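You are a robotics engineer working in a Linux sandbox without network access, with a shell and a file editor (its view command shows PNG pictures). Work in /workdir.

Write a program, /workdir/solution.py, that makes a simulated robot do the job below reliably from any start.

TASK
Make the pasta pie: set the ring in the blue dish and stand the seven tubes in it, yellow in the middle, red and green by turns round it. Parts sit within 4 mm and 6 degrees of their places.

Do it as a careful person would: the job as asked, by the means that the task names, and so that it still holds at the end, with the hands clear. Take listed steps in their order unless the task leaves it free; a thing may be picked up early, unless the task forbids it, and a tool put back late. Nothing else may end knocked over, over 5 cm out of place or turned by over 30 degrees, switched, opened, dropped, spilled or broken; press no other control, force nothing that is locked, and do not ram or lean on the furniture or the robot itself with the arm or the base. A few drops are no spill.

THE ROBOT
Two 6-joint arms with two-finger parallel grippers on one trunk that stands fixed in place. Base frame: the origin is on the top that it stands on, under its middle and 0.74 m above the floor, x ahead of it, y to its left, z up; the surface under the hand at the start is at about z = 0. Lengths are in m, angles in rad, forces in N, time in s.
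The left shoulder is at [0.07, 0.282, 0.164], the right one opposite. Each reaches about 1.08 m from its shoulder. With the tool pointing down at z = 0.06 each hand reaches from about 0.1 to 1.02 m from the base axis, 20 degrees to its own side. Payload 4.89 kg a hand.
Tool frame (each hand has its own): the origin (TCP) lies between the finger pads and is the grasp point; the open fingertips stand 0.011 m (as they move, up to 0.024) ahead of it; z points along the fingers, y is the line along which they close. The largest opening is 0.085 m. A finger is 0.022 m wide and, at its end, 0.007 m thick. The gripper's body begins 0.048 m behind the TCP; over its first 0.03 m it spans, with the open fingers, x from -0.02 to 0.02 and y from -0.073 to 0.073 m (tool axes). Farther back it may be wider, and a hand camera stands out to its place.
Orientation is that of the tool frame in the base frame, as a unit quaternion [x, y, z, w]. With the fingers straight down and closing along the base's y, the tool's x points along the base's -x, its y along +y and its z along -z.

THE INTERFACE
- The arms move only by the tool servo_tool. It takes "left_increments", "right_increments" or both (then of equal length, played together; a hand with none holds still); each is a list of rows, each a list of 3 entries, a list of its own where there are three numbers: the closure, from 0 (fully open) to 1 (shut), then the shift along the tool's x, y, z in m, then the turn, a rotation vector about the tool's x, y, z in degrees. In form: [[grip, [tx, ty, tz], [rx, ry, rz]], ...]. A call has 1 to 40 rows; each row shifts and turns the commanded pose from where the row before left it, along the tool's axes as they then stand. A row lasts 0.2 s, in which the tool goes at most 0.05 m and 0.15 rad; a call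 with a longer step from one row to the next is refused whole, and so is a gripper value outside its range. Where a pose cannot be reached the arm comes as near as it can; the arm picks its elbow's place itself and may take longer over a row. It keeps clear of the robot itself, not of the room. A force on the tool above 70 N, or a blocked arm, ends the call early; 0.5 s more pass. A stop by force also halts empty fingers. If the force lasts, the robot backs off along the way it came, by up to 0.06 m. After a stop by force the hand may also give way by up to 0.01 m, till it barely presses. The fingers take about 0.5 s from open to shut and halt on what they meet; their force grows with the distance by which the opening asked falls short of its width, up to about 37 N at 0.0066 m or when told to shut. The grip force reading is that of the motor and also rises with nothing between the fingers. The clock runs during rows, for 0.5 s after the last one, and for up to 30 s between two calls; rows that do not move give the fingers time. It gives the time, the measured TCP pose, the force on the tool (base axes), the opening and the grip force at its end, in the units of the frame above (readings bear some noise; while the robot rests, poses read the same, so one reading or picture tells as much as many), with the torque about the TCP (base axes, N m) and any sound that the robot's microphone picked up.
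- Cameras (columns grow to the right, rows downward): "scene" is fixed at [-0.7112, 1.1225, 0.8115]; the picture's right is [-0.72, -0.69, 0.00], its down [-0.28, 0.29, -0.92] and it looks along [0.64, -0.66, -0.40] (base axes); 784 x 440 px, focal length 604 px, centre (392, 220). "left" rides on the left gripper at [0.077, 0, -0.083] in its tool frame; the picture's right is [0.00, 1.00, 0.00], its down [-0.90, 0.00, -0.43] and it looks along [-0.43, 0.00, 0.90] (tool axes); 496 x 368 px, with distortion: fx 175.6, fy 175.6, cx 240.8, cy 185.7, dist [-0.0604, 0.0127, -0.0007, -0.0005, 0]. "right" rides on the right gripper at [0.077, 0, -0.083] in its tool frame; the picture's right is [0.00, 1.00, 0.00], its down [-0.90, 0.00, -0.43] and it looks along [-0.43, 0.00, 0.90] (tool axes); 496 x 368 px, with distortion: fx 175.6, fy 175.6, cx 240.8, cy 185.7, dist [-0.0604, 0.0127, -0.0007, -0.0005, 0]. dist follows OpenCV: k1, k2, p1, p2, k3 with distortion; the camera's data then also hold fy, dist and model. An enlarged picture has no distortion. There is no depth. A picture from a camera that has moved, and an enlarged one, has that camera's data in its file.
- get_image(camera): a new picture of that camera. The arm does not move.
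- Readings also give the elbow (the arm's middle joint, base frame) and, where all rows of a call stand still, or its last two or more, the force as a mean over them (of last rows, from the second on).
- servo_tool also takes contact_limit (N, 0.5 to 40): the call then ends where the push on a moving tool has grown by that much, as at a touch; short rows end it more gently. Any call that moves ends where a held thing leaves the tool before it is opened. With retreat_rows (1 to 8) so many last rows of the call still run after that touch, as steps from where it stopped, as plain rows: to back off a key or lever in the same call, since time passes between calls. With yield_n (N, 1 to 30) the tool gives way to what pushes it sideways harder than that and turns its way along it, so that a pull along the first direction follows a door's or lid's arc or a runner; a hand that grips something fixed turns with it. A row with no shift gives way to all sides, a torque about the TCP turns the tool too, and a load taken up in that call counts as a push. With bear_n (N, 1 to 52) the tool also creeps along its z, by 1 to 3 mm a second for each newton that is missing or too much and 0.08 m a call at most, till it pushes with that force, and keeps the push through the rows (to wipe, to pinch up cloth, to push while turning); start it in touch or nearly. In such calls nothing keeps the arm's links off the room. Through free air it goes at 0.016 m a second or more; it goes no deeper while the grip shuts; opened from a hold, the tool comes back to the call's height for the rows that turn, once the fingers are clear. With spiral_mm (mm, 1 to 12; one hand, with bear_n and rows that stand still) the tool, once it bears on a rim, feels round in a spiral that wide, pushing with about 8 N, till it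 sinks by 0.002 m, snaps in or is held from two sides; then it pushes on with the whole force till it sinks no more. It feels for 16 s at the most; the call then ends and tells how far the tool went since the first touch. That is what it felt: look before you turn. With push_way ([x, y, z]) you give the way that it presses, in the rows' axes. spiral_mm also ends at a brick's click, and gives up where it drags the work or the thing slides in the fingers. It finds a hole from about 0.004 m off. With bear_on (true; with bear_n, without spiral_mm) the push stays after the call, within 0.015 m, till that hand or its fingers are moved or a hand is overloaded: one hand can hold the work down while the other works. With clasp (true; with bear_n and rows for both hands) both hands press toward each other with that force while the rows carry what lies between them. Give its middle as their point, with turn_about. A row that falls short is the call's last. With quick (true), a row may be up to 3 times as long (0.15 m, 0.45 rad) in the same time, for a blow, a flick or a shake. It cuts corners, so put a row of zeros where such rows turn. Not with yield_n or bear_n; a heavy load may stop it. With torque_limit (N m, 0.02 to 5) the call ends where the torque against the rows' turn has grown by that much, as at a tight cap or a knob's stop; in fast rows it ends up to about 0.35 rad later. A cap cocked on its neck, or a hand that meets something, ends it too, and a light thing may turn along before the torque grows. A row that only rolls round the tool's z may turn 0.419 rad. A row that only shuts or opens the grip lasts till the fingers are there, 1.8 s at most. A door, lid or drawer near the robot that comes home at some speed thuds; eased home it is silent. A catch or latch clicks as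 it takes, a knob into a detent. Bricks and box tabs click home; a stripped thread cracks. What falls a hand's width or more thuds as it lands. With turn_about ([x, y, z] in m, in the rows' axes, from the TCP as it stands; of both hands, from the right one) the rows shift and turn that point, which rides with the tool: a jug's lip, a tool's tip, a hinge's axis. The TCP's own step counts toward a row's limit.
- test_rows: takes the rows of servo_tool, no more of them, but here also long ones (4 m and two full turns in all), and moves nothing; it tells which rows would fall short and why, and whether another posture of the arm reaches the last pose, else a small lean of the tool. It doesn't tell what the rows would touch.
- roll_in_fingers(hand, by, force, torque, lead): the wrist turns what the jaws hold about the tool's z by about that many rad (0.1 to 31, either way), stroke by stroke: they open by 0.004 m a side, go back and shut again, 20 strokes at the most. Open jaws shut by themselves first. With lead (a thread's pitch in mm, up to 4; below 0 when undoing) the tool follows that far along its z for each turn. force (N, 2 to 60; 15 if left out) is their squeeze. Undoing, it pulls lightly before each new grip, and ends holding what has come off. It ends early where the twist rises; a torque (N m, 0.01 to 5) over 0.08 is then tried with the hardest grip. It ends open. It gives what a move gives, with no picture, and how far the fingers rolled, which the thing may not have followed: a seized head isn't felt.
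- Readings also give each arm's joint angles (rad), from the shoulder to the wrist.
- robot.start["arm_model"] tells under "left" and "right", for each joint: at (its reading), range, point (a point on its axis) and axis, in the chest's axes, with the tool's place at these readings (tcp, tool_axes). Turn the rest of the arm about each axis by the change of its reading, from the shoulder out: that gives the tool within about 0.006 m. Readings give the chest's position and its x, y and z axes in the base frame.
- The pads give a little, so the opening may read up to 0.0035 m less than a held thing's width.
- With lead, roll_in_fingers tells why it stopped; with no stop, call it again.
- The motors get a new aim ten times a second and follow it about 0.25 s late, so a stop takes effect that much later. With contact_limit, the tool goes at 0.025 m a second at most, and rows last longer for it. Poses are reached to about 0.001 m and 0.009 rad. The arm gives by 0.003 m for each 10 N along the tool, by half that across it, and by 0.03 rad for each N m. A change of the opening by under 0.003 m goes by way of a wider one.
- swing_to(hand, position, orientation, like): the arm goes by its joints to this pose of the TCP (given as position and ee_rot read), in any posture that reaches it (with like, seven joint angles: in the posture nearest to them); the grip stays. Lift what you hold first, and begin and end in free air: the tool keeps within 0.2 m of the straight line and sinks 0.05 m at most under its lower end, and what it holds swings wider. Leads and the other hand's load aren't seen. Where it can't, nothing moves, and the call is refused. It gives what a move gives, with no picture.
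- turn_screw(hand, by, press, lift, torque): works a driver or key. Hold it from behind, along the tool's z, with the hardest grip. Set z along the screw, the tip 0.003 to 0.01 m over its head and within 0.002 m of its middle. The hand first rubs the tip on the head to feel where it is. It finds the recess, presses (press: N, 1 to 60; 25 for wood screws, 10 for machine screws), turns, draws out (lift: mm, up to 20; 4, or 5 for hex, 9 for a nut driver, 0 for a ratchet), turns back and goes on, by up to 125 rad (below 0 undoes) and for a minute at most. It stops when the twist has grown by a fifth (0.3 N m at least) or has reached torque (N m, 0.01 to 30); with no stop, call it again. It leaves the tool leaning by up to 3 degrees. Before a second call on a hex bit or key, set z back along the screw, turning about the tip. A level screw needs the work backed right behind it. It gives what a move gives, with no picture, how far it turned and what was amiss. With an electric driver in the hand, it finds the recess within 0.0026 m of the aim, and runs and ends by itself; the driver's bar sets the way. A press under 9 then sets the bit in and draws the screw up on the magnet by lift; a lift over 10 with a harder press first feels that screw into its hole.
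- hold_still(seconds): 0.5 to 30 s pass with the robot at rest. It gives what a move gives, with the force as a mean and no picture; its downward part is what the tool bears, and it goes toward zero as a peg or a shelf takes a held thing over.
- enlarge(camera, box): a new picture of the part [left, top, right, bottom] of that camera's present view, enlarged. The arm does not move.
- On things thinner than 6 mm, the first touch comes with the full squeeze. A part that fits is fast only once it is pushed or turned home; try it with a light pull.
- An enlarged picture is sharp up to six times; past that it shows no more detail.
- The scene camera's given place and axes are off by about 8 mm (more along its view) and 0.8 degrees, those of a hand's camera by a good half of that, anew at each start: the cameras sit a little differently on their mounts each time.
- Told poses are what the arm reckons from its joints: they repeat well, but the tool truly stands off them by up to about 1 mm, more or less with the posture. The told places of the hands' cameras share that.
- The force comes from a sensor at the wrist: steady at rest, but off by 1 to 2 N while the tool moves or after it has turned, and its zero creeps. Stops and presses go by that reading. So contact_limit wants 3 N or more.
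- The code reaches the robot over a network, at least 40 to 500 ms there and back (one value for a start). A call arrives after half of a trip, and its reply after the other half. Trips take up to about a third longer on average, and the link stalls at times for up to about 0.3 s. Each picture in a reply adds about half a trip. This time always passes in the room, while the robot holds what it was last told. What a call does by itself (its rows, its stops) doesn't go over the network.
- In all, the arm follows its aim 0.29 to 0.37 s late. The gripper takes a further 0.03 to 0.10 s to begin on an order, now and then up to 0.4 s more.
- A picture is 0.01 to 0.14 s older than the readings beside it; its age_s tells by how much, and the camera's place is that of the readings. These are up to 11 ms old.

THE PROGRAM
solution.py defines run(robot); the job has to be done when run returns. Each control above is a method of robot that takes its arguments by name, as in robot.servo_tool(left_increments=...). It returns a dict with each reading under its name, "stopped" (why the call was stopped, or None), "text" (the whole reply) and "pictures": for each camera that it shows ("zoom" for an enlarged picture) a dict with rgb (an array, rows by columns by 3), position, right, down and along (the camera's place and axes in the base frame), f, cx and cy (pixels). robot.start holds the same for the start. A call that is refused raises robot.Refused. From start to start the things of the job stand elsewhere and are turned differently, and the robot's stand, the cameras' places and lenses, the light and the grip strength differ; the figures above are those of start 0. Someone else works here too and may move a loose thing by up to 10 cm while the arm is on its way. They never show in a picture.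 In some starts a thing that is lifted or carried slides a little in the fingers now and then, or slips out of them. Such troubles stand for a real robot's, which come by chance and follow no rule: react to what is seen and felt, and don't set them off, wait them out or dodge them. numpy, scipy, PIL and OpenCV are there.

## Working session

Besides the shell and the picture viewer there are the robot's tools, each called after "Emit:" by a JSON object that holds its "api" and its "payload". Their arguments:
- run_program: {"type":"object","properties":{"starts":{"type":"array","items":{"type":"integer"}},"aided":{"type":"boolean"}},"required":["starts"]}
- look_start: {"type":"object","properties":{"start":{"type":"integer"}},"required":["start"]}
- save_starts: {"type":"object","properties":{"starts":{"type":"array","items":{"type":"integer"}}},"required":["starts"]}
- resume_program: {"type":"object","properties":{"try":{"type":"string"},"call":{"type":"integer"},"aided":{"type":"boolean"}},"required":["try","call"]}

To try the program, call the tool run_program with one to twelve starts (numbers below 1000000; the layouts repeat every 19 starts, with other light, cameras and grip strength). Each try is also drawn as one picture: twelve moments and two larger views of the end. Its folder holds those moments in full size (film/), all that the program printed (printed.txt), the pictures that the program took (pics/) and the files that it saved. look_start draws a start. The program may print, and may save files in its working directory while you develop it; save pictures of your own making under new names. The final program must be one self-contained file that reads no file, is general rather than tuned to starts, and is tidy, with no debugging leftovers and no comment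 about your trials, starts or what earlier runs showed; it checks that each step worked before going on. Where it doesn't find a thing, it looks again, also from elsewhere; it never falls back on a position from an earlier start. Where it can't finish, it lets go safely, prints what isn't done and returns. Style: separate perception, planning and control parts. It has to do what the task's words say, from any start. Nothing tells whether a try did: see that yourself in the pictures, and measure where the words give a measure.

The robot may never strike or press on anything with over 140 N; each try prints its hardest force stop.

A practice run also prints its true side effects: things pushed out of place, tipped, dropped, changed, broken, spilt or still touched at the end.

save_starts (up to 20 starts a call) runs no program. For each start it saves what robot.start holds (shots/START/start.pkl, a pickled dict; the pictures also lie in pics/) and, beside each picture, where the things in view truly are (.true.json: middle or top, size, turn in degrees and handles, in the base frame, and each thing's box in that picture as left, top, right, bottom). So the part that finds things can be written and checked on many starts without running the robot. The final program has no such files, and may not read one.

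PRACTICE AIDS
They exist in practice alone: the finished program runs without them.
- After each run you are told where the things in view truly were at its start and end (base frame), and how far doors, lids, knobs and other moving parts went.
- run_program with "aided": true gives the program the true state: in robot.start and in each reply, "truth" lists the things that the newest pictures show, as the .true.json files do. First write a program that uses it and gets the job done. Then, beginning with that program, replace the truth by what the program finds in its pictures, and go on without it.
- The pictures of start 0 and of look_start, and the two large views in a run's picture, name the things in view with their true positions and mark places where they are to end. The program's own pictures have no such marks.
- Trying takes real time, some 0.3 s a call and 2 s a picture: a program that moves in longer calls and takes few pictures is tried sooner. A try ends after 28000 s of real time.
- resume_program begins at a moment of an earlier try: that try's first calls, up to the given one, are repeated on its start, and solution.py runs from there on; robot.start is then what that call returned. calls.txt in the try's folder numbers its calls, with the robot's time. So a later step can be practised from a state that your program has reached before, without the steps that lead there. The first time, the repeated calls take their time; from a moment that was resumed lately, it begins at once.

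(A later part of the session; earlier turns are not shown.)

```bash
cd /workdir/dev && cat p2_planning.py; cat ed.py build.sh tail.py
```

```text
# =============================================================================
# Planning
# =============================================================================

SAFE_HEIGHT = 0.36  # of the TCP: above the leaflet
HOVER_HEIGHT = 0.135  # of the TCP: what it carries passes over all that stands on the table
TUBE_BITE, RING_BITE = 0.011, 0.017  # how far the fingertips reach below a thing's top
RELEASE_OPENING = 0.0345
NO_LOAD = np.zeros((0, 3))


class Arm:
    """Where an arm's links lie for given poses of its tool, with the elbow up."""

    def __init__(self, model, chest):
        points, axes = np.array(model["point"]) + chest, np.array(model["axis"])
        self.foot = points[0]
        self.knuckle_length = abs((points[6] - points[5]) @ axes[5])
        wrist = points[5] + axes[5] * ((points[6] - points[5]) @ axes[5])
        self.tool_length = np.linalg.norm(model["tcp"] + chest - wrist)
        self.offset = (wrist - self.foot) @ axes[1]
        self.upper, self.fore = (np.linalg.norm(np.cross(points[b] - points[a], axes[1])) for a, b in ((1, 3), (3, 4)))
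        self.most_roll = model["range"][6][1] - 8 * DEG

    def wrist(self, positions, fingers):
        """The wrist's place, the bearing of the arm's plane and the tool's x at no roll (not yet of unit length)."""
        wrist = positions - fingers * self.tool_length
        x, y, _ = (wrist - self.foot).T
        bearing = np.arctan2(y, x) - np.arcsin(np.clip(self.offset / np.hypot(x, y), -1, 1))
        return wrist, bearing, np.cross(heading(bearing + np.pi / 2), fingers)

    def roll(self, poses):
        _, _, unrolled = self.wrist(poses[:, :3, 3], poses[:, :3, 2])
        return np.arctan2(-(unrolled * poses[:, :3, 1]).sum(1), (unrolled * poses[:, :3, 0]).sum(1))

    def links(self, poses):
        """The links as (one end, other end, radius), and how awkward each posture is (inf: out of reach)."""
        positions, fingers = poses[:, :3, 3], poses[:, :3, 2]
        wrist, bearing, unrolled = self.wrist(positions, fingers)
        ahead, aside = heading(bearing), heading(bearing + np.pi / 2) * self.offset
        knuckle = wrist + unit(unrolled) * self.knuckle_length
        out, up = ((knuckle - self.foot) * ahead).sum(1), (knuckle - self.foot)[:, 2]
        span = np.hypot(out, up)
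        rise = np.arctan2(up, out) + np.arccos(
            np.clip((self.upper ** 2 + span ** 2 - self.fore ** 2) / (2 * self.upper * span), -1, 1))
        elbow = self.foot + self.upper * (ahead * np.cos(rise)[:, None] + UP * np.sin(rise)[:, None])
        links = [(self.foot + 0.3 * aside, self.foot + 1.1 * aside, 0.062),
                 (self.foot + aside, elbow + aside, 0.052),
                 (elbow, elbow + 1.1 * aside, 0.062),
                 (elbow, knuckle - aside, 0.045),
                 (knuckle - aside, knuckle, 0.045),
                 (knuckle + unit(unrolled) * 0.015, wrist, 0.045),
                 (wrist - fingers * 0.015, positions - fingers * 0.115, 0.042)]
        bend, roll = np.linalg.norm(unrolled, axis=1), np.abs(self.roll(poses))
        awkward = (ramp(span, 0.4, 0.15) + ramp(span, 0.55, 0.85) + ramp(bend, 0.7, 0.3) + ramp(out, 0.2, 0.0)
                   + ramp(-np.sign(self.foot[1]) * positions[:, 1], 0.12, 0.35) + 0.03 * roll ** 2)
        possible = ((span > 0.15) & (span < 0.97 * (self.upper + self.fore)) & (bend > 0.3) & (roll < self.most_roll)
                    & (level_gap(wrist, self.foot) > abs(self.offset) + 0.025) & (np.abs(bearing) < 110 * DEG))
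        return links, np.where(possible, awkward, np.inf)

    def sweep(self, start, goal, vias=()):
        """Poses from start to goal past these points, with the wrist rolling evenly within its range."""
        corners = np.array([start[:3, 3], *vias, goal[:3, 3]])
        along = np.r_[0.0, np.cumsum(np.linalg.norm(np.diff(corners, axis=0), axis=1) + 1e-9)]
        first, last = self.roll(np.array([start, goal]))
        swing = abs(last - first) + 1.5 * np.linalg.norm(goal[:3, 2] - start[:3, 2])
        shares = np.linspace(0, 1, int(max(along[-1] / 0.035, swing / 0.1)) + 2)[1:]
        positions = np.stack([np.interp(shares * along[-1], along, column) for column in corners.T], -1)
        fingers = unit(start[:3, 2] + shares[:, None] * (goal[:3, 2] - start[:3, 2]))
        unrolled = unit(self.wrist(positions, fingers)[2])
        return [make_pose(position, np.c_[x, np.cross(z, x), z] @ turn(UP * roll))
                for position, x, z, roll in zip(positions, unrolled, fingers, first + shares * (last - first))]


@dataclass
class Solid:
    """A box of these half sizes; with a radius, a round wall of this half thickness and half height."""
    pose: np.ndarray
    half: tuple
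    radius: float = None

    def distance(self, points):
        """Negative inside; in a thin wall the depth counts for more, lest going through it seem slight."""
        local = within(self.pose, points)
        if self.radius is not None:
            local = np.stack([np.hypot(local[..., 0], local[..., 1]) - self.radius, local[..., 2]], -1)
        beyond = np.abs(local) - self.half
        depth = np.maximum(-beyond.max(-1), 0) * max(0.005 / min(self.half), 1)
        return np.linalg.norm(np.maximum(beyond, 0), axis=-1) - depth


def rod(a, b, radius):
    a, b = np.asarray(a, float), np.asarray(b, float)
    return Solid(make_pose((a + b) / 2, tipped(unit(b - a))), (radius, np.linalg.norm(b - a) / 2), 0.0)


def low_solids(scene, but=None):
    """The things on the table."""
    solids = [Solid(board, BOARD_HALF) for board in scene.boards]
    solids += [Solid(tube.pose, (TUBE_RADIUS, TUBE_LENGTH / 2), 0.0)
               for tube in scene.loose + scene.in_dish if tube is not but]
    if scene.dish is not None:
        solids += [rod(scene.dish, scene.dish + UP * DISH_FLOOR, DISH_RADIUS),
                   Solid(make_pose(scene.dish), ((DISH_RADIUS - DISH_BORE) / 2, DISH_HEIGHT),
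                         (DISH_RADIUS + DISH_BORE) / 2)]
    if scene.ring not in (None, but):
        pose = scene.ring.pose
        solids.append(Solid(pose @ make_pose(UP * RING_HEIGHT / 2), (RING_WALL / 2, RING_HEIGHT / 2), RING_RADIUS))
        if scene.ring.clasp_seen:
            solids.append(Solid(pose @ make_pose([CLASP_REACH, 0.0, RING_HEIGHT - CLASP_HALF[2]]), CLASP_HALF))
    return solids


def tall_solids(scene, arms):
    """The robot's mast and feet, the walls at the table's far and right edges, and the leaflet."""
    solids = [rod([0, 0, 0], [0, 0, 0.06], 0.048), rod([0, 0, 0], [0, 0, 1.2], 0.022),
              Solid(make_pose([-0.015, 0.0, 0.08]), (0.078, 0.025, 0.03))]
    solids += [rod(arm.foot * [1, 1, 0], arm.foot + UP * 0.07, 0.07) for arm in arms]
    if scene.table is not None:
        solids += [Solid(make_pose(scene.table + [TABLE_HALF[0] + 1.02, 0.0, 0.0]), (1, 3, 3)),
                   Solid(make_pose(scene.table - [0.0, TABLE_HALF[1] + 1, 0.0]), (3, 1, 3))]
    if scene.leaflet is not None:
        ridge = leaflet_point(0.0, LEAFLET_LENGTH + 0.01)
        for foot in (np.zeros(3), np.array([LEAFLET_DEPTH, 0.0, 0.0])):
            solids.append(Solid(scene.leaflet @ make_pose((foot + ridge) / 2, tipped(unit(ridge - foot))),
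                                (0.005, LEAFLET_WIDTH / 2 + 0.008, np.linalg.norm(ridge - foot) / 2)))
    return solids


def hand_cloud(opening):
    """Points all over the gripper, and the margin that each is to keep."""
    def filled(box, step):
        return lattice(*(np.linspace(low, high, int((high - low) / step) + 2) for low, high in box))

    boxes, tip = hand_boxes(opening), fingertip(opening)
    points = np.vstack([filled(box, 0.018) for box in boxes]
                       + [filled((x, y, (end, end)), 0.003) for x, y, (_, end) in boxes if end > tip - 0.01])
    points = np.unique(points, axis=0)
    return points, np.interp(points[:, 2], [-0.05, -0.01], [0.005, 0.0])


def beads(links, count=7):
    """Spheres along links: their middles (pose by sphere) and their radii."""
    shares = np.linspace(0, 1, count)[:, None]
    middles = np.concatenate([a[:, None] + shares * (b - a)[:, None] for a, b, _ in links], axis=1)
    return middles, np.repeat([radius for _, _, radius in links], count)


def rest_pose(scene, arm, spot):
    """Where an idle arm waits so as to leave room above the dish and above this spot."""
    side = np.sign(arm.foot[1])
    outer = scene.table[1] + (0.57 if side > 0 else -0.33)
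    places = [[scene.table[0] + 0.3, outer], [0.5, 0.3 * side], [0.5, 0.2 * side]]
    poses = np.array([make_pose([*xy, SAFE_HEIGHT], pointing_down()) for xy in places])
    middles, radii = beads(arm.links(poses)[0])
    room = [np.hypot(level_gap(middles, point), np.maximum(middles[..., 2] - 0.42, 0)) - radii
            for point in (spot, scene.dish)]
    return poses[np.argmax(np.minimum(np.min(room, axis=(0, 2)), 0.13))]


def hover_over(pose):
    return shifted(pose, UP * max(HOVER_HEIGHT - pose[2, 3], 0.05))


@dataclass
class Visit:
    """A pose of the tool among the things on the table, reached straight from above."""
    pose: np.ndarray
    opening: float
    cost: float = 0.0
    rest_pitch: float = 0.0  # of a grasp: the tool's pitch when the thing is set down
    width: float = 2 * TUBE_RADIUS  # of a grasp: what the fingers are to find
    route: list = None  # to the pose above it


class Planner:
    """Finds clear ways for one arm, while the other one keeps its pose."""

    def __init__(self, scene, arm, other_arm, other_pose, but=None):
        self.scene, self.arm = scene, arm
        self.low, self.tall = low_solids(scene, but), tall_solids(scene, [arm, other_arm])
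        self.other_arm = [rod(place(other_pose, UP * -0.12), place(other_pose, UP * 0.02), 0.095)]
        for (a,), (b,), radius in other_arm.links(other_pose[None])[0]:
            beyond = unit(b - a) * radius * 0.8
            self.other_arm.append(rod(a - beyond, b + beyond, radius))

    def clearance(self, poses, opening, load=NO_LOAD):
        """For each pose, the least gap that the arm, the hand and its load keep (-inf: out of reach)."""
        poses = np.asarray(poses)
        gaps = np.full(len(poses), -np.inf)
        possible = np.isfinite(self.arm.links(poses)[1])
        poses = poses[possible]
        links, _ = self.arm.links(poses)
        cloud, margins = hand_cloud(opening)
        hand = np.vstack([cloud, load]) @ poses[:, :3, :3].transpose(0, 2, 1) + poses[:, None, :3, 3]
        (inner, inner_radii), (outer, outer_radii) = beads(links[:2]), beads(links[2:])
        points, margins = np.hstack([hand, outer]), np.r_[margins, np.zeros(len(load)), outer_radii + 0.012]
        distances = np.min([solid.distance(points) for solid in self.other_arm], axis=0)
        distances[:, :len(cloud)] -= 0.01  # the robot itself keeps its hands this much farther off
        distances = np.min([distances, points[..., 2]] + [solid.distance(points) for solid in self.tall], axis=0)
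        low = points[..., 2] - margins < 0.11
        distances[low] = np.min([distances[low]] + [solid.distance(points[low]) for solid in self.low], axis=0)
        wrist, wrist_radii = beads(links[4:] + [(links[-1][1], poses[:, :3, 3], 0.04)], 4)
        own = np.linalg.norm(inner[:, :, None] - wrist[:, None], axis=-1) - inner_radii[:, None] - wrist_radii
        gaps[possible] = np.minimum((distances - margins).min(1, initial=1), own.min((1, 2), initial=1) - 0.01)
        return gaps

    def routes(self, start, goal, opening, load=NO_LOAD):
        """Ways through free air from start to goal, as lists of poses: direct, or round the robot's front, or high."""
        a, b = start[:3, 3], goal[:3, 3]
        level, high, front = max(a[2], b[2]), max(a[2], b[2], SAFE_HEIGHT), 0.3
        detours = ([],
                   [[*a[:2], level], [*b[:2], level]],
                   [[front, (a[1] + b[1]) / 4, level]],
                   [[front, a[1] / 2, level], [front, b[1] / 2, min(a[2], b[2])]],
                   [[*a[:2], high], [*b[:2], high]],
                   [[front, a[1] / 2, a[2]], [front, b[1] / 2, b[2]]],
                   [[front, (a[1] + b[1]) / 4, (level + high) / 2]],
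                   [[front, (a[1] + b[1]) / 4, high]])
        at_start, at_goal = self.clearance([start, goal], opening, load)
        least = max(min(0.003, at_start, at_goal) - 0.002, -0.02)
        for vias in detours:
            poses = self.arm.sweep(start, goal, vias)
            if self.clearance(poses, opening, load)[0 if np.isfinite(at_start) else 3:].min(initial=at_goal) >= least:
                yield poses

    def visits(self, start, wishes, load=NO_LOAD):
        """Those of the wished visits that can be made from the start, best first, once for each clear route."""
        poses, openings = np.array([wish.pose for wish in wishes]), np.array([wish.opening for wish in wishes])
        gaps = np.zeros(len(wishes))
        for opening in set(openings):
            gaps[openings == opening] = self.clearance(poses[openings == opening], opening)
        costs = np.interp(gaps, [-0.002, 0.001, 0.004, 0.015], [8, 2, 0.3, 0]) + [wish.cost for wish in wishes]
        costs += self.arm.links(poses.reshape(-1, 4, 4))[1]
        for k in np.argsort(costs):
            if gaps[k] < -0.002:
                continue
            hover = hover_over(poses[k])
            descent = self.clearance(steps(poses[k], hover, 0.008, 1), openings[k])
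            if descent.min() < min(gaps[k], 0.003) - 0.001 or self.clearance([hover], FULL_OPENING, load)[0] < 0:
                continue
            for route in self.routes(start, hover, openings[k] if len(load) else FULL_OPENING, load):
                yield replace(wishes[k], cost=costs[k], route=route)

    def set_downs(self, start, load, pitch):
        """Visits that set the load down on a free spot of the table, where it can be taken from above."""
        spots = table_points(self.scene, 0.035, 0.06)
        spots = spots[spots[:, 0] > 0.18 + 0.2 * np.abs(spots[:, 1])]
        room = np.min([solid.distance(spots + UP * 0.005) for solid in self.low + self.tall], axis=0)
        above = np.array([make_pose(spot + UP * 0.06, pointing_down()) for spot in spots])
        reach = np.ptp(load @ pointing_down(0.0, pitch).T, axis=0)[:2].max() / 2
        costs = (level_gap(spots, start[:3, 3]) + level_gap(spots, self.scene.dish) + self.arm.links(above)[1]
                 + 0.5 * ramp(room - reach, 0.06, 0.02) + np.where(room - reach > 0.02, 0, np.inf))
        wishes = []
        for k, yaw in itertools.product(np.argsort(costs)[:min(40, np.isfinite(costs).sum())], round_about(12)):
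            axes = pointing_down(yaw, pitch)
            turned = load @ axes.T
            foot = np.r_[turned.mean(0)[:2], turned[:, 2].min()]
            wishes.append(Visit(make_pose(spots[k] - foot, axes), 0.064, costs[k]))
        return self.visits(start, wishes, load)

    def pick_ups(self, start, thing, misses):
        """Visits that grasp a thing such that it can be set down again; those like earlier misses come last."""
        grasps, dead_ends = ring_grasps(thing) if isinstance(thing, Ring) else tube_grasps(thing), set()
        for grasp, miss in itertools.product(grasps, misses):
            if level_gap(grasp.pose[:3, 3], miss[:3, 3]) < 0.1:
                grasp.cost += 0.5 + (np.sum(grasp.pose[:3, :3] * miss[:3, :3]) > 1 + 2 * np.cos(40 * DEG))
        for grasp in self.visits(start, grasps):
            if grasp.rest_pitch in dead_ends:
                continue
            load = within(grasp.pose, thing.surface())
            if grasp.rest_pitch == 0 or next(self.set_downs(grasp.route[-1], load, grasp.rest_pitch), None):
                yield grasp
            else:
                dead_ends.add(grasp.rest_pitch)


def grasp_at(tip, axes, width):
    """The tool's pose that brings the fingertips to this point, once they have closed."""
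    return make_pose(tip - axes[:, 2] * fingertip(width), axes)


def ring_grasps(ring):
    """Grasps of the ring's wall, clear of its clasp; best those that reach the dish with little roll."""
    grasps = []
    bearings = round_about(24)[3:-2] if ring.clasp_seen else round_about(24)
    for bearing, side, opening in itertools.product(bearings, (-1, 1), (0.03, 0.016)):
        yaw = bearing + side * np.pi / 2
        tip = place(ring.pose, heading(bearing) * RING_RADIUS + UP * (RING_HEIGHT - RING_BITE))
        cost = 0.2 * wrapped(CLASP_BEARING + yaw) ** 2 + (opening < 0.03)
        grasps.append(Visit(grasp_at(tip, ring.pose[:3, :3] @ pointing_down(yaw), RING_WALL), opening, cost,
                            width=RING_WALL))
    return grasps


def tube_grasps(tube):
    """Grasps of a tube: from its end at best, else aslant to stand it up, else square on to move it.

    Among close neighbours, the fingers open less and may take it near their edge.
    """
    grasps = []
    pitches = np.array([0, 20, 35, 45, 55, 65, 90, -20, -35, -45, -55, -65, -90]) * DEG
    for end, spin, pitch in itertools.product((tube, replace(tube, axis=-tube.axis)), round_about(24), pitches):
        axes = end.pose[:3, :3] @ pointing_down(spin, pitch)
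        lean, slant = np.arccos(np.clip(-axes[2, 2], -1, 1)), abs(np.sin(pitch))
        if lean > 56 * DEG or abs(axes[2, 1]) > 0.55:
            continue
        cost = lean ** 2 + 2 * abs(axes[2, 1])
        fits = [(0.02, 0.008, 0.0, 0.0), (0.009, 0.008, 0.0, 0.5), (0.005, 0.004, 0.0, 1.5)]
        if pitch == 0:
            fits += [(0.004, 0.0, aside, 4 + 300 * abs(aside)) for aside in (-0.0075, -0.005, 0.005, 0.0075)]
        for play, bite, aside, tight in fits:
            width = 2 * TUBE_RADIUS
            if slant < 0.99:
                tip = end.top - end.axis * (TUBE_BITE + 0.005 * slant) + axes @ [aside, 0.0, bite * slant]
                grasps.append(Visit(grasp_at(tip, axes, width), width + play,
                                    cost + tight + 3 * (slant > 0) + 0.6 * pitch ** 2, pitch))
                continue
            for turned, width in ((axes, width), (axes @ turn(UP * np.pi / 2), TUBE_LENGTH)):
                grasps.append(Visit(grasp_at(tube.centre + axes[:, 2] * bite, turned, width), width + play,
                                    cost + tight + 7.5, width=width))
    return grasps


# --- The pie ------------------------------------------------------------------

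def ring_is_seated(scene):
    ring = scene.ring
    return (ring is not None and level_gap(ring.centre, scene.dish) < 0.003 and ring.axis[2] > np.cos(3 * DEG)
            and abs(ring.pose[2, 3] - DISH_FLOOR) < 0.0025)


def ring_is_set(scene):
    leeway = 6 * DEG if scene.in_dish else 3 * DEG
    return ring_is_seated(scene) and abs(wrapped(scene.ring.bearing - CLASP_BEARING)) < leeway


def slots(scene):
    """The colour and the centre of each tube of the pie, midway between those that the dish and the ring give."""
    middle = np.r_[(scene.ring.centre + scene.dish)[:2] / 2, DISH_FLOOR + TUBE_LENGTH / 2]
    clasp = CLASP_BEARING + wrapped(scene.ring.bearing - CLASP_BEARING) / 2
    return [(colour, middle if bearing is None else middle + TUBE_PITCH * heading(clasp + bearing * DEG))
            for colour, bearing in RECIPE]


def fills(tube, slot, leeway):
    colour, centre = slot
    return tube.colour == colour and tube.upright and np.linalg.norm(tube.centre - centre) < leeway


def unfilled_slots(scene):
    return [number for number, slot in enumerate(slots(scene))
            if not any(fills(tube, slot, TOLERANCE) for tube in scene.in_dish)]


def empty_slots(scene):
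    return [number for number, (_, centre) in enumerate(slots(scene))
            if all(level_gap(tube.surface(), centre).min() > 0.009 < level_gap(tube.centre, centre)
                   for tube in scene.in_dish)]


def strays(scene, leeway=TOLERANCE):
    """The tubes in the dish that are not in a place of theirs, the uppermost first."""
    places = slots(scene) if ring_is_set(scene) else []
    return sorted((tube for tube in scene.in_dish if not any(fills(tube, slot, leeway) for slot in places)),
                  key=lambda tube: -tube.centre[2])


def in_the_way(scene, stray):
    """What may have to come out before a stray can be taken: the other tubes, the nearest first, and the ring."""
    tubes = sorted(scene.in_dish, key=lambda tube: level_gap(tube.centre, stray.centre))[1:]
    if scene.ring is not None and level_gap(scene.ring.centre, stray.centre) < 2 * RING_RADIUS:
        return tubes + [scene.ring]
    return tubes


def undone(scene):
    """What the pie still lacks, in words."""
    if not ring_is_set(scene):
        return ["the ring is not set in the dish"]
    return [f"a {RECIPE[number][0]} tube is not in its place" for number in unfilled_slots(scene)]


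def way_into(scene, centre):
    """For the slot with this centre: where a tube passes the tops of the others, then the ring's rim, then stands."""
    offsets = np.arange(-0.005, 0.00501, 0.0001)
    spots = centre + lattice(offsets, offsets, [0.0])
    off = level_gap(spots, centre)
    to_ring = RING_RADIUS - RING_WALL / 2 - TUBE_RADIUS - level_gap(spots, scene.ring.centre)
    to_tubes = np.min([off + 1] + [level_gap(spots, tube.centre) - 2 * TUBE_RADIUS for tube in scene.in_dish], axis=0)
    merits = (np.minimum(to_tubes, 0.0025) - 0.05 * off,
              np.minimum(np.minimum(to_ring, 3 * to_tubes + 0.0015), 0.002) - 0.05 * off,
              np.minimum(np.minimum(to_ring, to_tubes), 0.0004) - 0.2 * off - (off > 0.0015))
    return [spots[np.argmax(merit)] for merit in merits]


def holding_upright(held, centre, yaw):
    """The tool's pose that holds a tube, given in the tool's frame, upright at this centre."""
    axes = pointing_down(yaw)
    axes = tipped(axes @ held.axis).T @ axes
    return make_pose(centre - axes @ held.centre, axes)


def insertions(held, seat, yaws):
    """Visits that stand a tube on its seat or, where the fingers have no room, let it slide the last bit."""
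    wishes = []
    for yaw in yaws:
        pose = holding_upright(held, seat, yaw)
        lowest = place(pose, hand_cloud(RELEASE_OPENING)[0])[:, 2].min()
        lift = max(DISH_FLOOR + TUBE_LENGTH + 0.0015 - lowest, 0.0)
        wishes += [Visit(pose, RELEASE_OPENING), Visit(shifted(pose, UP * lift), RELEASE_OPENING, 1.5)]
    return wishes


def rep(f,*pairs):
    s=open('/workdir/dev/'+f).read()
    for a,b in zip(pairs[::2],pairs[1::2]):
        assert s.count(a)==1,(s.count(a),a)
        s=s.replace(a,b)
    open('/workdir/dev/'+f,'w').write(s)
def sub(f,a,b,new):
    s=open('/workdir/dev/'+f).read()
    i=s.index(a); j=s.index(b,i+1) if b else len(s)
    open('/workdir/dev/'+f,'w').write(s[:i]+new+s[j:])
P0,P1,P2,P3='p0_common.py','p1_perception.py','p2_planning.py','p3_control.py'
#!/bin/sh
# build.sh [max setbacks]: with an argument, adds the dev tail
cd /workdir/dev
cat p0_common.py > ../solution.py; for p in p1_perception.py p2_planning.py p3_control.py; do printf '\n\n' >> ../solution.py; cat $p >> ../solution.py; done
python3 - <<'P'
import re
s=open('/workdir/solution.py').read(); open('/workdir/solution.py','w').write(re.sub(r'\n{4,}','\n\n\n',s))
P
cp ../solution.py lib.py
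if [ -n "$1" ]; then cat tail.py >> ../solution.py; echo "_MAXSB=$1" >> ../solution.py; fi
python3 -c "import ast;ast.parse(open('/workdir/solution.py').read())"


# ---- DEV TAIL ----
import pickle, time, traceback
_LOG=[]; _F=None; _STATE={'t':0,'n':0,'truth':None}
np.set_printoptions(precision=1,suppress=True,linewidth=200)
def _w(*a):
    _F.write('%4d %6.1f '%(_STATE['n'],_STATE['t'])+' '.join(map(str,a))+'\n'); _F.flush()
def _d(x):
    if isinstance(x,Tube): return '%s%s t%.1f'%(x.colour[0],x.centre*1000,np.degrees(np.arccos(min(1,abs(x.axis[2])))))
    if isinstance(x,Ring): return 'ring%s b%.1f t%s'%(x.pose[:3,3]*1000,x.bearing/DEG,x.axis[:2]/DEG)
    if isinstance(x,Visit): return 'V(%s z%s x%s o%.0f c%.1f rp%.0f)'%(x.pose[:3,3]*1000,x.pose[:3,2],x.pose[:3,0],x.opening*1000,x.cost,x.rest_pitch/DEG)
    if isinstance(x,Hand): return x.side
    if isinstance(x,Scene): return 'table%s dish%s leaf%s %s boards%d\n        loose %s\n        in %s'%(_d(x.table),_d(x.dish),_d(x.leaflet),_d(x.ring),len(x.boards),_d(x.loose),_d(x.in_dish))
    if isinstance(x,np.ndarray): return str(x[:3,3]*1000) if x.shape==(4,4) else str(x*1000) if x.size<7 else '.'
    if isinstance(x,(list,tuple)): return '['+', '.join(_d(i) for i in x[:8])+']'
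    if isinstance(x,View): return 'v%s'%getattr(x,'n','')
    if isinstance(x,float): return '%.4f'%x
    if isinstance(x,(str,int,bool,np.bool_,Exception)) or x is None: return str(x)
    return '.'
def _trace(owner,name,after=None):
    f=owner[name] if isinstance(owner,dict) else getattr(owner,name)
    def g(*a,**k):
        t=time.process_time(); r=f(*a,**k)
        if name!='choose' or a[1]: _w(name,*[_d(x) for x in a if not isinstance(x,Cook)],'->',_d(r),after(*a) if after else '','(%.1fs)'%(time.process_time()-t) if time.process_time()-t>1 else ''); return r
    if isinstance(owner,dict): owner[name]=g
    else: setattr(owner,name,g)
class _Proxy:
    def __init__(s,r): s._r=r; s.start=r.start; s.Refused=r.Refused
    def __getattr__(s,n):
        def f(**k):
            _STATE['n']+=1
            r=getattr(s._r,n)(**k); _STATE['t']=r.get('time_s',_STATE['t'])
            if n=='enlarge': _STATE['pic']=r['pictures']['zoom']; _STATE['truth']=r.get('truth')
            ex={a:b for a,b in r.items() if not a.startswith(('left_','right_','chest','every','head')) and 'times;' not in a and 'stopped in' not in a and 'joints allow' not in a and a not in('text','truth','pictures','time_s') and b}
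            if ex: _w('  !',n,str(ex)[:330])
            return r
        return f
_look=Hand.look
def _look2(self,box):
    v=_look(self,box); v.n=len(_LOG)
    who=[f.name for f in traceback.extract_stack() if hasattr(Cook,f.name)][-1]
    p=dict(_STATE['pic']); p['rgb']=None
    _LOG.append(dict(tag=who,call=_STATE['n'],hand=self.side,pose=self.pose,width=self.width,mount=self.mount.copy(),pic=p,truth=_STATE['truth']))
    return v
Hand.look=_look2
for _n in ('read_table','read_pie','fit_ring','fit_dish','way_into'):
    if _n in globals(): _trace(globals(),_n)
for _n in ('approach','look_closely','choose','set_down'): _trace(Cook,_n)
_trace(Cook,'look_at_held',lambda c:_d(c.held))
for _n in ('feel_to','set_opening'): _trace(Hand,_n,lambda h,*a:'at%s w%.1f F%s'%(_d(h.pose),h.width*1000,h.reading[h.side+'_contact_force']))
_note=Cook.note
def _note2(self,e):
    _w('SETBACK',e,[f.name for f in traceback.extract_tb(e.__traceback__) if f.name!='g'][1:])
    _STATE['sb']=_STATE.get('sb',0)+1
    if _STATE['sb']>_MAXSB: raise SystemError('too many')
Cook.note=_note2
_run=run
def run(robot):
    global _F
    _F=open('trace.txt','w')
    try: _run(_Proxy(robot))
    except Exception as e: _w(traceback.format_exc()); print('CRASH',repr(e)[:80])
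    finally: pickle.dump(_LOG,open('log.pkl','wb')); print('setbacks',_STATE.get('sb',0))
```

```bash
cd /workdir/dev && sed -n 1,380p p1_perception.py
```

```text
# =============================================================================
# Perception
# =============================================================================

def ramp(values, low, high):
    return np.clip((values - low) / (high - low), 0.0, 1.0)


def mean_seen(values, axis=-1, least=1):
    """Mean that leaves out what was not seen, and falls off where under `least` values were."""
    return np.nansum(values, axis) / np.maximum(np.sum(~np.isnan(values), axis), least)


def colour_layers(rgb):
    """Per-pixel features: memberships of the colours, and channels for finding edges."""
    image = cv2.GaussianBlur(rgb.astype(np.float32), (0, 0), 0.8)
    red, green, blue = np.moveaxis(image, -1, 0)
    hue, saturation, value = np.moveaxis(cv2.cvtColor(image / 255, cv2.COLOR_RGB2HSV), -1, 0)
    hue = (hue + 60) % 360 - 60
    lit = ramp(value, 0.05, 0.1)

    def band(low, high):
        return ramp(hue, low - 2, low + 2) * ramp(hue, high + 2, high - 2) * lit

    return {"red": band(-4, 21) * ramp(saturation - 0.013 * np.maximum(hue, 5), 0.3, 0.39),
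            "yellow": band(32, 59) * ramp(saturation + 0.011 * np.minimum(hue, 48), 0.85, 0.92),
            "green": band(61, 140) * ramp(saturation, 0.18, 0.26),
            "blue": band(200, 250) * ramp(saturation, 0.25, 0.4),
            "pale": ramp(saturation, 0.28, 0.18) * ramp(value, 0.25, 0.4),
            "hue": hue, "saturation": saturation.copy(),
            "log red": np.log(red + 8), "log blue": np.log(blue + 8),
            "whiteness": blue - (red + green) / 4, "blue over red": blue - red}


class View:
    """A picture free of distortion. What it does not show reads as NaN."""

    def __init__(self, picture, mount):
        self.told_position = np.asarray(picture["position"], float)
        self.told_axes = np.array([picture["right"], picture["down"], picture["along"]], float)
        self.focal = picture["f"]
        self.middle = np.array([picture["cx"], picture["cy"]]) - 0.5
        self.layers = colour_layers(picture["rgb"])
        self.set_mount(mount)

    def set_mount(self, mount):
        """Apply how the camera sits off its told place: a shift and a turn in its own axes."""
        self.position = self.told_position + mount[:3] @ self.told_axes
        self.axes = turn(mount[3:]).T @ self.told_axes

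    def project(self, points):
        local = (points - self.position) @ self.axes.T
        return local[..., :2] / np.maximum(local[..., 2:], 1e-3) * self.focal + self.middle

    def on_plane(self, pixels, origin, normal=UP):
        """Where the rays of these pixels meet a plane."""
        rays = ((pixels - self.middle) / self.focal) @ self.axes[:2] + self.axes[2]
        return self.position + rays * ((origin - self.position) @ normal / (rays @ normal))[..., None]

    def pixel_size(self, point):
        return (point - self.position) @ self.axes[2] / self.focal

    def sample(self, layer, points):
        pixels = self.project(points)
        return map_coordinates(self.layers[layer], [pixels[..., 1], pixels[..., 0]], order=1, cval=np.nan)

    def covered_by(self, solids):
        """The pixels within the convex hulls of these sets of points."""
        covered = np.zeros(self.layers["red"].shape, np.uint8)
        for points in solids:
            if np.max((points - self.position) @ self.axes[2]) > 0.02:
                cv2.fillConvexPoly(covered, cv2.convexHull(np.round(self.project(points)).astype(np.int32)), 1)
        return covered

    def with_layers(self, layers):
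        view = copy.copy(self)
        view.layers = {**self.layers, **layers}
        return view

    def without(self, solids, layers=None):
        """A copy in which what these sets of points cover counts as not seen."""
        hidden = self.covered_by(solids)
        return self.with_layers({name: np.where(hidden, np.float32(np.nan), self.layers[name])
                                 for name in layers or self.layers})

    def blobs(self, layer, height, least_area):
        """(area, middle) of each patch of a colour, taken to lie at this height."""
        _, _, stats, middles = cv2.connectedComponentsWithStats((self.layers[layer] > 0.5).astype(np.uint8))
        points = self.on_plane(middles[1:], UP * height)
        sizes = self.pixel_size(points)
        areas = stats[1:, cv2.CC_STAT_AREA] * sizes ** 2
        return [(area, point) for area, point, size in zip(areas, points, sizes) if area > least_area and size > 0]


def best_of(score, trials):
    values = np.concatenate([score(part) for part in np.array_split(trials, len(trials) // 2000 + 1)])
    return trials[np.argmax(values)], float(values.max())


def climb(score, start, spread, rounds=6):
    """Maximise a score over rows of parameters, by ever narrower clouds of trials."""
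    clouds = np.random.default_rng(0).uniform(-1, 1, (rounds, 30 * np.count_nonzero(spread), len(start)))
    clouds[:, 0] = 0
    best, value = np.asarray(start, float), 0.0
    for k, cloud in enumerate(clouds):
        best, value = best_of(score, best + cloud * spread * 0.08 ** (k / (rounds - 1)))
    return best, value


def laid_out(trials, points):
    """Points of a thing on the table, for each row of (x, y, yaw)."""
    points = np.asarray(points)
    ahead, aside = heading(trials[:, 2])[:, None], heading(trials[:, 2] + np.pi / 2)[:, None]
    return (trials * [1, 1, 0])[:, None] + points[:, :1] * ahead + points[:, 1:2] * aside + points[:, 2:] * UP


# --- Circles: the rims of the dish and of the ring, and the tubes' fillings ---

def circle_edge(view, layer, centre, axis, radius, reach, least_step, first=False):
    """Pixels near a circle where a layer falls most steeply on the way out; with `first`, to a new low."""
    size = view.pixel_size(centre)
    if size <= 0:
        return np.zeros((0, 2))
    spokes = heading(round_about(120)) @ tipped(axis).T
    reach = max(reach, 2.5 * size)
    radii = radius + np.arange(-reach, reach, size / 2)
    profile = view.sample(layer, centre + spokes[:, None] * radii[:, None])
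    if first:
        profile = np.minimum.accumulate(profile, axis=1)
    fall = np.nan_to_num(-2 * gaussian_filter1d(profile, 1.5, axis=1, order=1, mode="nearest"))
    peak = np.clip(fall.argmax(1), 1, len(radii) - 2)
    before, at, after = (fall[np.arange(len(peak)), peak + k] for k in (-1, 0, 1))
    finer = np.clip(0.5 * (before - after) / np.minimum(before - 2 * at + after, -1e-9), -1, 1)
    good = (at > least_step) & (at >= np.maximum(before, after)) & ~np.isnan(profile).any(1)
    return view.project(centre + spokes * (radii[peak] + finer * size / 2)[:, None])[good]


def off_circle(view, pixels, centre, radius, normal=UP):
    return np.linalg.norm(view.on_plane(pixels, centre, normal) - centre, axis=-1) - radius


def robust_fit(misfit, start, scale):
    return least_squares(lambda x: misfit(x) / scale, start, loss="cauchy", x_scale=1e-3, max_nfev=40).x


def fit_dish(views, guess, calibrate=False):
    """Fit the rim of the dish. Returns its foot, the camera's mount and the share of the rim that fits.

    With `calibrate`, the views come from one camera in several poses and its mount is fitted too.
    """
    def off_rim(x):
        for view in views if calibrate else ():
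            view.set_mount(x[2:])
        return [off_circle(view, pixels, np.r_[x[:2], DISH_HEIGHT], DISH_RADIUS) for view, pixels in zip(views, edges)]

    start = np.r_[guess[:2], np.zeros(6 if calibrate else 0)]
    x = start
    for reach in (0.02, 0.008, 0.003, 0.0015) if calibrate else (0.011, 0.005, 0.003, 0.0015):
        edges = [circle_edge(view, "blue over red", np.r_[x[:2], DISH_HEIGHT], UP, DISH_RADIUS, reach, 2.5)
                 for view in views]
        x = robust_fit(lambda v: np.concatenate(off_rim(v) + [0.01 * (v - start)]), x, reach / 6)
    shares = [np.sum(np.abs(off) < 0.0005) / 120 for off in off_rim(x)]
    return np.r_[x[:2], 0.0], x[2:], min(shares)


def fit_filling(views, guess, shifts=np.eye(3), turns=np.zeros((0, 3))):
    """Shift and turn a guess of a tube, along and about these axes, until its filling fits the views.

    Returns the tube and the share of the filling's edge that fits.
    """
    def unpack(x):
        return guess.top + x[:len(shifts)] @ shifts, turn(x[len(shifts):] @ turns) @ guess.axis

    def off_edge(x):
        """The filling lies below the pasta's lip, which hides its near side."""
        top, axis = unpack(x)
        return np.concatenate([np.maximum(*(off_circle(view, pixels, top - axis * depth, FILLING_RADIUS, axis)
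                                            for depth in (LIP_DEPTH, FILLING_DEPTH)))
                               for view, pixels in zip(views, edges)])

    x = np.zeros(len(shifts) + len(turns))
    for reach in (0.005, 0.003, 0.002, 0.0015):
        edges = [circle_edge(view, "whiteness", *unpack(x), FILLING_RADIUS - reach / 3, reach, 1, first=True)
                 for view in views]
        hold = np.repeat([1e4 * reach ** 2, reach], [len(shifts), len(turns)])
        x = robust_fit(lambda v: np.r_[off_edge(v), hold * v], x, reach / 3)
    top, axis = unpack(x)
    share = np.sum(np.abs(off_edge(x)) < 0.0006) / (120 * len(views))
    return Tube(guess.colour, top - axis * TUBE_LENGTH / 2, axis), share


def fit_held_tube(view, guess, tool):
    """A tube between the fingers, where it may have slid or, more rarely, swung; None if it is not seen."""
    slid, share = fit_filling([view], guess)
    swung, swung_share = fit_filling([view], slid, turns=tool[None, :3, 1])
    if swung_share > share + 0.03:
        slid, share = swung, swung_share
    return slid if share > 0.6 else None


def rim_colour(views, top):
    """The colour of the pasta round a filling, or None."""
    rim = top + heading(round_about(36)) * (TUBE_RADIUS + FILLING_RADIUS) / 2
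    hue, saturation = (np.nanmedian([view.sample(layer, rim) for view in views]) for layer in ("hue", "saturation"))
    if saturation < 0.2 or not -10 < hue < 150:
        return None
    return "red" if hue < 33 else "yellow" if hue < 66 else "green"


def white_discs(view, near, reach, height):
    """Places at this height round which the view turns from white to coloured at a filling's radius."""
    offsets, spokes = np.arange(-reach, reach, 0.0015), heading(round_about(16))
    spots = lattice(near[0] + offsets, near[1] + offsets, [height])
    inner, outer = (view.sample("whiteness", spots[:, None] + spokes * radius) for radius in (0.0105, 0.014))
    scores = np.nan_to_num(ramp((inner - outer) / (np.abs(inner) + 10), 0.1, 0.5)).mean(1)
    while scores.max() > 0.7:
        spot = spots[np.argmax(scores)]
        scores[level_gap(spots, spot) < 0.015] = 0
        yield spot


def find_standing(views, scene, near, reach):
    """The standing tubes that close views show near a point, placed exactly by their fillings."""
    tubes = []
    for view in views:
        for spot in white_discs(view, near, reach + 0.005, TUBE_LENGTH + 0.006):
            if any(level_gap(spot, tube.centre) < 0.018 for tube in tubes):
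                continue
            tube, share = fit_filling([view], Tube("", spot - UP * TUBE_LENGTH / 2))
            tube.colour = rim_colour([view], tube.top) if share > 0.7 else None
            if tube.colour is None or level_gap(tube.top, near) > reach:
                continue
            floors = np.array([DISH_FLOOR] if in_the_dish(scene, tube.top) else [0.0, 2 * BOARD_HALF[2]])
            drop = min(tube.top[2] - TUBE_LENGTH - floors, key=abs)
            if abs(drop) < 0.004:
                tube.centre += view.on_plane(view.project(tube.top), tube.top - UP * drop) - tube.top
                tubes.append(fit_filling(views, tube, np.eye(3)[:2])[0])
            elif not in_the_dish(scene, tube.top):
                tubes.append(tube)
    return tubes


def ring_edge(view, top, axis, reach):
    """Pixels near a circle where a thin grey band, the ring's rim, runs along it."""
    spokes = heading(round_about(120)) @ tipped(axis).T
    radii = RIM_RADIUS + np.arange(-reach, reach, 0.00015)

    def shade(offset):
        points = top + spokes[:, None] * (radii + offset * RING_WALL)[:, None]
        red, blue = view.sample("log red", points), view.sample("log blue", points)
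        return np.array([(blue + red) / 2, 3 * (blue - red)])

    inside, inner, outer, outside = map(shade, (-0.7, -0.3, 0.3, 0.7))
    sides = np.sqrt([np.hypot(*(inner - inside)), np.hypot(*(outer - outside))])
    coloured = np.abs(inner[1] - outer[1]) + np.maximum(np.abs(inner[1] + outer[1]) - 1.5, 0)
    band = np.nan_to_num((sides.min(0) + sides.mean(0)) / 2 - 0.4 * coloured)
    return view.project(top + spokes * radii[band.argmax(1)][:, None])[band.max(1) > 0.4]


def fit_rim(views, guess, reach, freedoms, frame=None):
    """Move a guess of the ring until its rim fits these close views. Returns it (or None) and the share that fits.

    `freedoms` tells which of the three shifts and three turns of a frame (that of its top, if none) are allowed.
    """
    def unpack(x):
        motion = np.asarray(freedoms) * x
        return Ring(frame @ make_pose(motion[:3], turn(motion[3:] / RING_RADIUS)) @ np.linalg.inv(frame) @ guess.pose)

    def off_rim(x):
        ring = unpack(x)
        return np.concatenate([off_circle(view, pixels, ring.top, RIM_RADIUS, ring.axis)
                               for view, pixels in zip(views, edges)])

    frame = make_pose(guess.top) if frame is None else frame
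    x = np.zeros(6)
    for span, hold in ((reach, 0.5), (reach / 2, 0.25), (0.003, 0.08), (0.002, 0.02), (0.0015, 0.02)):
        edges = [ring_edge(view, unpack(x).top, unpack(x).axis, span) for view in views]
        x = robust_fit(lambda v: np.r_[off_rim(v), np.repeat(hold * v[2:], 16)], x, span / 4)
    fitting = np.sum(np.abs(off_rim(x)) < 0.0007)
    return unpack(x) if fitting >= max(0.6 * len(off_rim(x)), 35 * len(views)) else None, fitting / (120 * len(views))


def blue_share(views, ring):
    """How much of this ring's wall, where it is seen from the side, shows the blue of the dish."""
    spokes = heading(round_about(60)) @ ring.pose[:3, :3].T
    wall, blue = ring.top - ring.axis * 0.009 + spokes * RING_RADIUS, []
    for view in views:
        breadth = np.abs((unit(view.position - wall) * spokes).sum(1))
        blue.append(view.sample("blue", wall[breadth > 0.5 * breadth.max()]))
    return mean_seen(np.hstack(blue))


def fit_ring(views, scene, near, reach):
    """The ring whose centre is near this point, flat or aslant; None if it is not there."""
    fits = []
    for lean in (np.zeros(3), *heading(round_about(5)) * 0.3):
        fits.append(fit_rim(views, ring_at(near, unit(UP + lean)), reach, (1, 1, 1, 1, 1, 0)))
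        if fits[-1][1] > 0.7:
            break
    ring, share = max(fits, key=lambda fit: fit[1])
    if ring is None or blue_share(views, ring) > 0.4 * share:
        return None
    floor = DISH_FLOOR if in_the_dish(scene, ring.centre) else 0.0
    if abs(ring.pose[2, 3] - floor) < 0.003 and ring.axis[2] > np.cos(3.5 * DEG):
        ring = fit_rim(views, Ring(make_pose(np.r_[ring.top[:2], floor])), 0.003, (1, 1, 0, 0, 0, 0))[0] or ring
    return with_clasp(views, ring)


def with_clasp(views, ring):
    """The ring, turned to where the bright top of its clasp stands out from the rim."""
    def outline(inset):
        x, y = CLASP_HALF[:2] - inset
        edge = np.vstack([lattice([-0.002, 0.001, 0.004], [-y, y], [0]), lattice([x], [-0.007, 0, 0.007], [0])])
        return place(ring.pose, laid_out(lattice([0], [0], bearings), edge + [CLASP_REACH, 0.0, RING_HEIGHT]))

    def brightness(inset):
        return np.hstack([view.sample("log red", outline(inset)) + view.sample("log blue", outline(inset))
                          for view in views])

    bearings = round_about(720)
    rises = [brightness(inset) - brightness(-inset) for inset in (0.0007, 0.002)]
    merits = sum(mean_seen(np.sign(rise) * np.sqrt(np.abs(rise)), least=6) for rise in rises)
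    return Ring(ring.pose @ make_pose(np.zeros(3), turn(UP * bearings[np.argmax(merits)])))


# --- Things on the table ------------------------------------------------------

def find_table(views, dish):
    """The middle of the table: level with the dish, and midway between the edges where the warm wood ends."""
    def warmth(offset):
        points = lattice(middles + offset, np.arange(0.2, 0.5, 0.02), [0.0])[:, [1, 0, 2]].reshape(len(middles), -1, 3)
        return np.array([view.sample("log red", points) - view.sample("log blue", points) for view in views])

    middles = np.arange(-0.2, 0.2, 0.005)
    edges = sum(mean_seen(warmth(side * (TABLE_HALF[1] - step)) - warmth(side * (TABLE_HALF[1] + step)), axis=(0, 2))
                for side in (-1, 1) for step in (0.005, 0.02))
    return np.array([dish[0], middles[np.argmax(edges)], 0.0])


def bright_outline(views, inside, outside):
    """A score for how much brighter than its surround a flat thing is, all along its edge."""
    def score(trials):
        inner, outer = laid_out(trials, inside), laid_out(trials, outside)
        steps_up = [np.clip(2 * (view.sample("log blue", inner) - view.sample("log blue", outer)), -1, 1)
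                    for view in views]
        return mean_seen(np.array(steps_up), axis=0).mean(-1)
    return score


def leaflet_point(across, along):
    """A point of the sheet, from the middle of its foot; x runs to the back."""
    across, along = np.broadcast_arrays(across, along)
    return np.stack([along * np.sin(LEAFLET_LEAN), across, along * np.cos(LEAFLET_LEAN)], -1)


def find_leaflet(views):
    def outline(inset):
        half, along = LEAFLET_WIDTH / 2, np.linspace(0.02, 0.14, 4)
        return np.vstack([leaflet_point(np.linspace(0.01 - half, half - 0.01, 16), inset),
                          leaflet_point(half - inset, along), leaflet_point(inset - half, along)])

    trials = lattice(np.arange(0.25, 0.72, 0.015), np.arange(-0.3, 0.31, 0.025), np.arange(-28, 29, 4) * DEG)
    rough, _ = best_of(bright_outline(views, outline(0.012), outline(-0.025)), trials)
    (x, y, yaw), value = climb(bright_outline(views, outline(0.005), outline(-0.008)), rough, [0.02, 0.03, 4 * DEG], 8)
    return make_pose([x, y, 0.0], turn(yaw * UP)) if value > 0.45 else None


def clear_of_leaflet(points, leaflet, margin):
    if leaflet is None:
        return np.ones(np.shape(points)[:-1], bool)
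    local = within(leaflet, points * [1, 1, 0])
    return (local[..., 0] < -margin) | (np.abs(local[..., 1]) > LEAFLET_WIDTH / 2 + margin)


def without_leaflet(views, leaflet):
    if leaflet is None:
        return views
    sheet = leaflet_point(np.array([-0.5, 0.5, 0.5, -0.5]) * LEAFLET_WIDTH, np.array([0.01, 0.01, 0.3, 0.3]))
    return [view.without([place(leaflet, sheet)]) for view in views]
```

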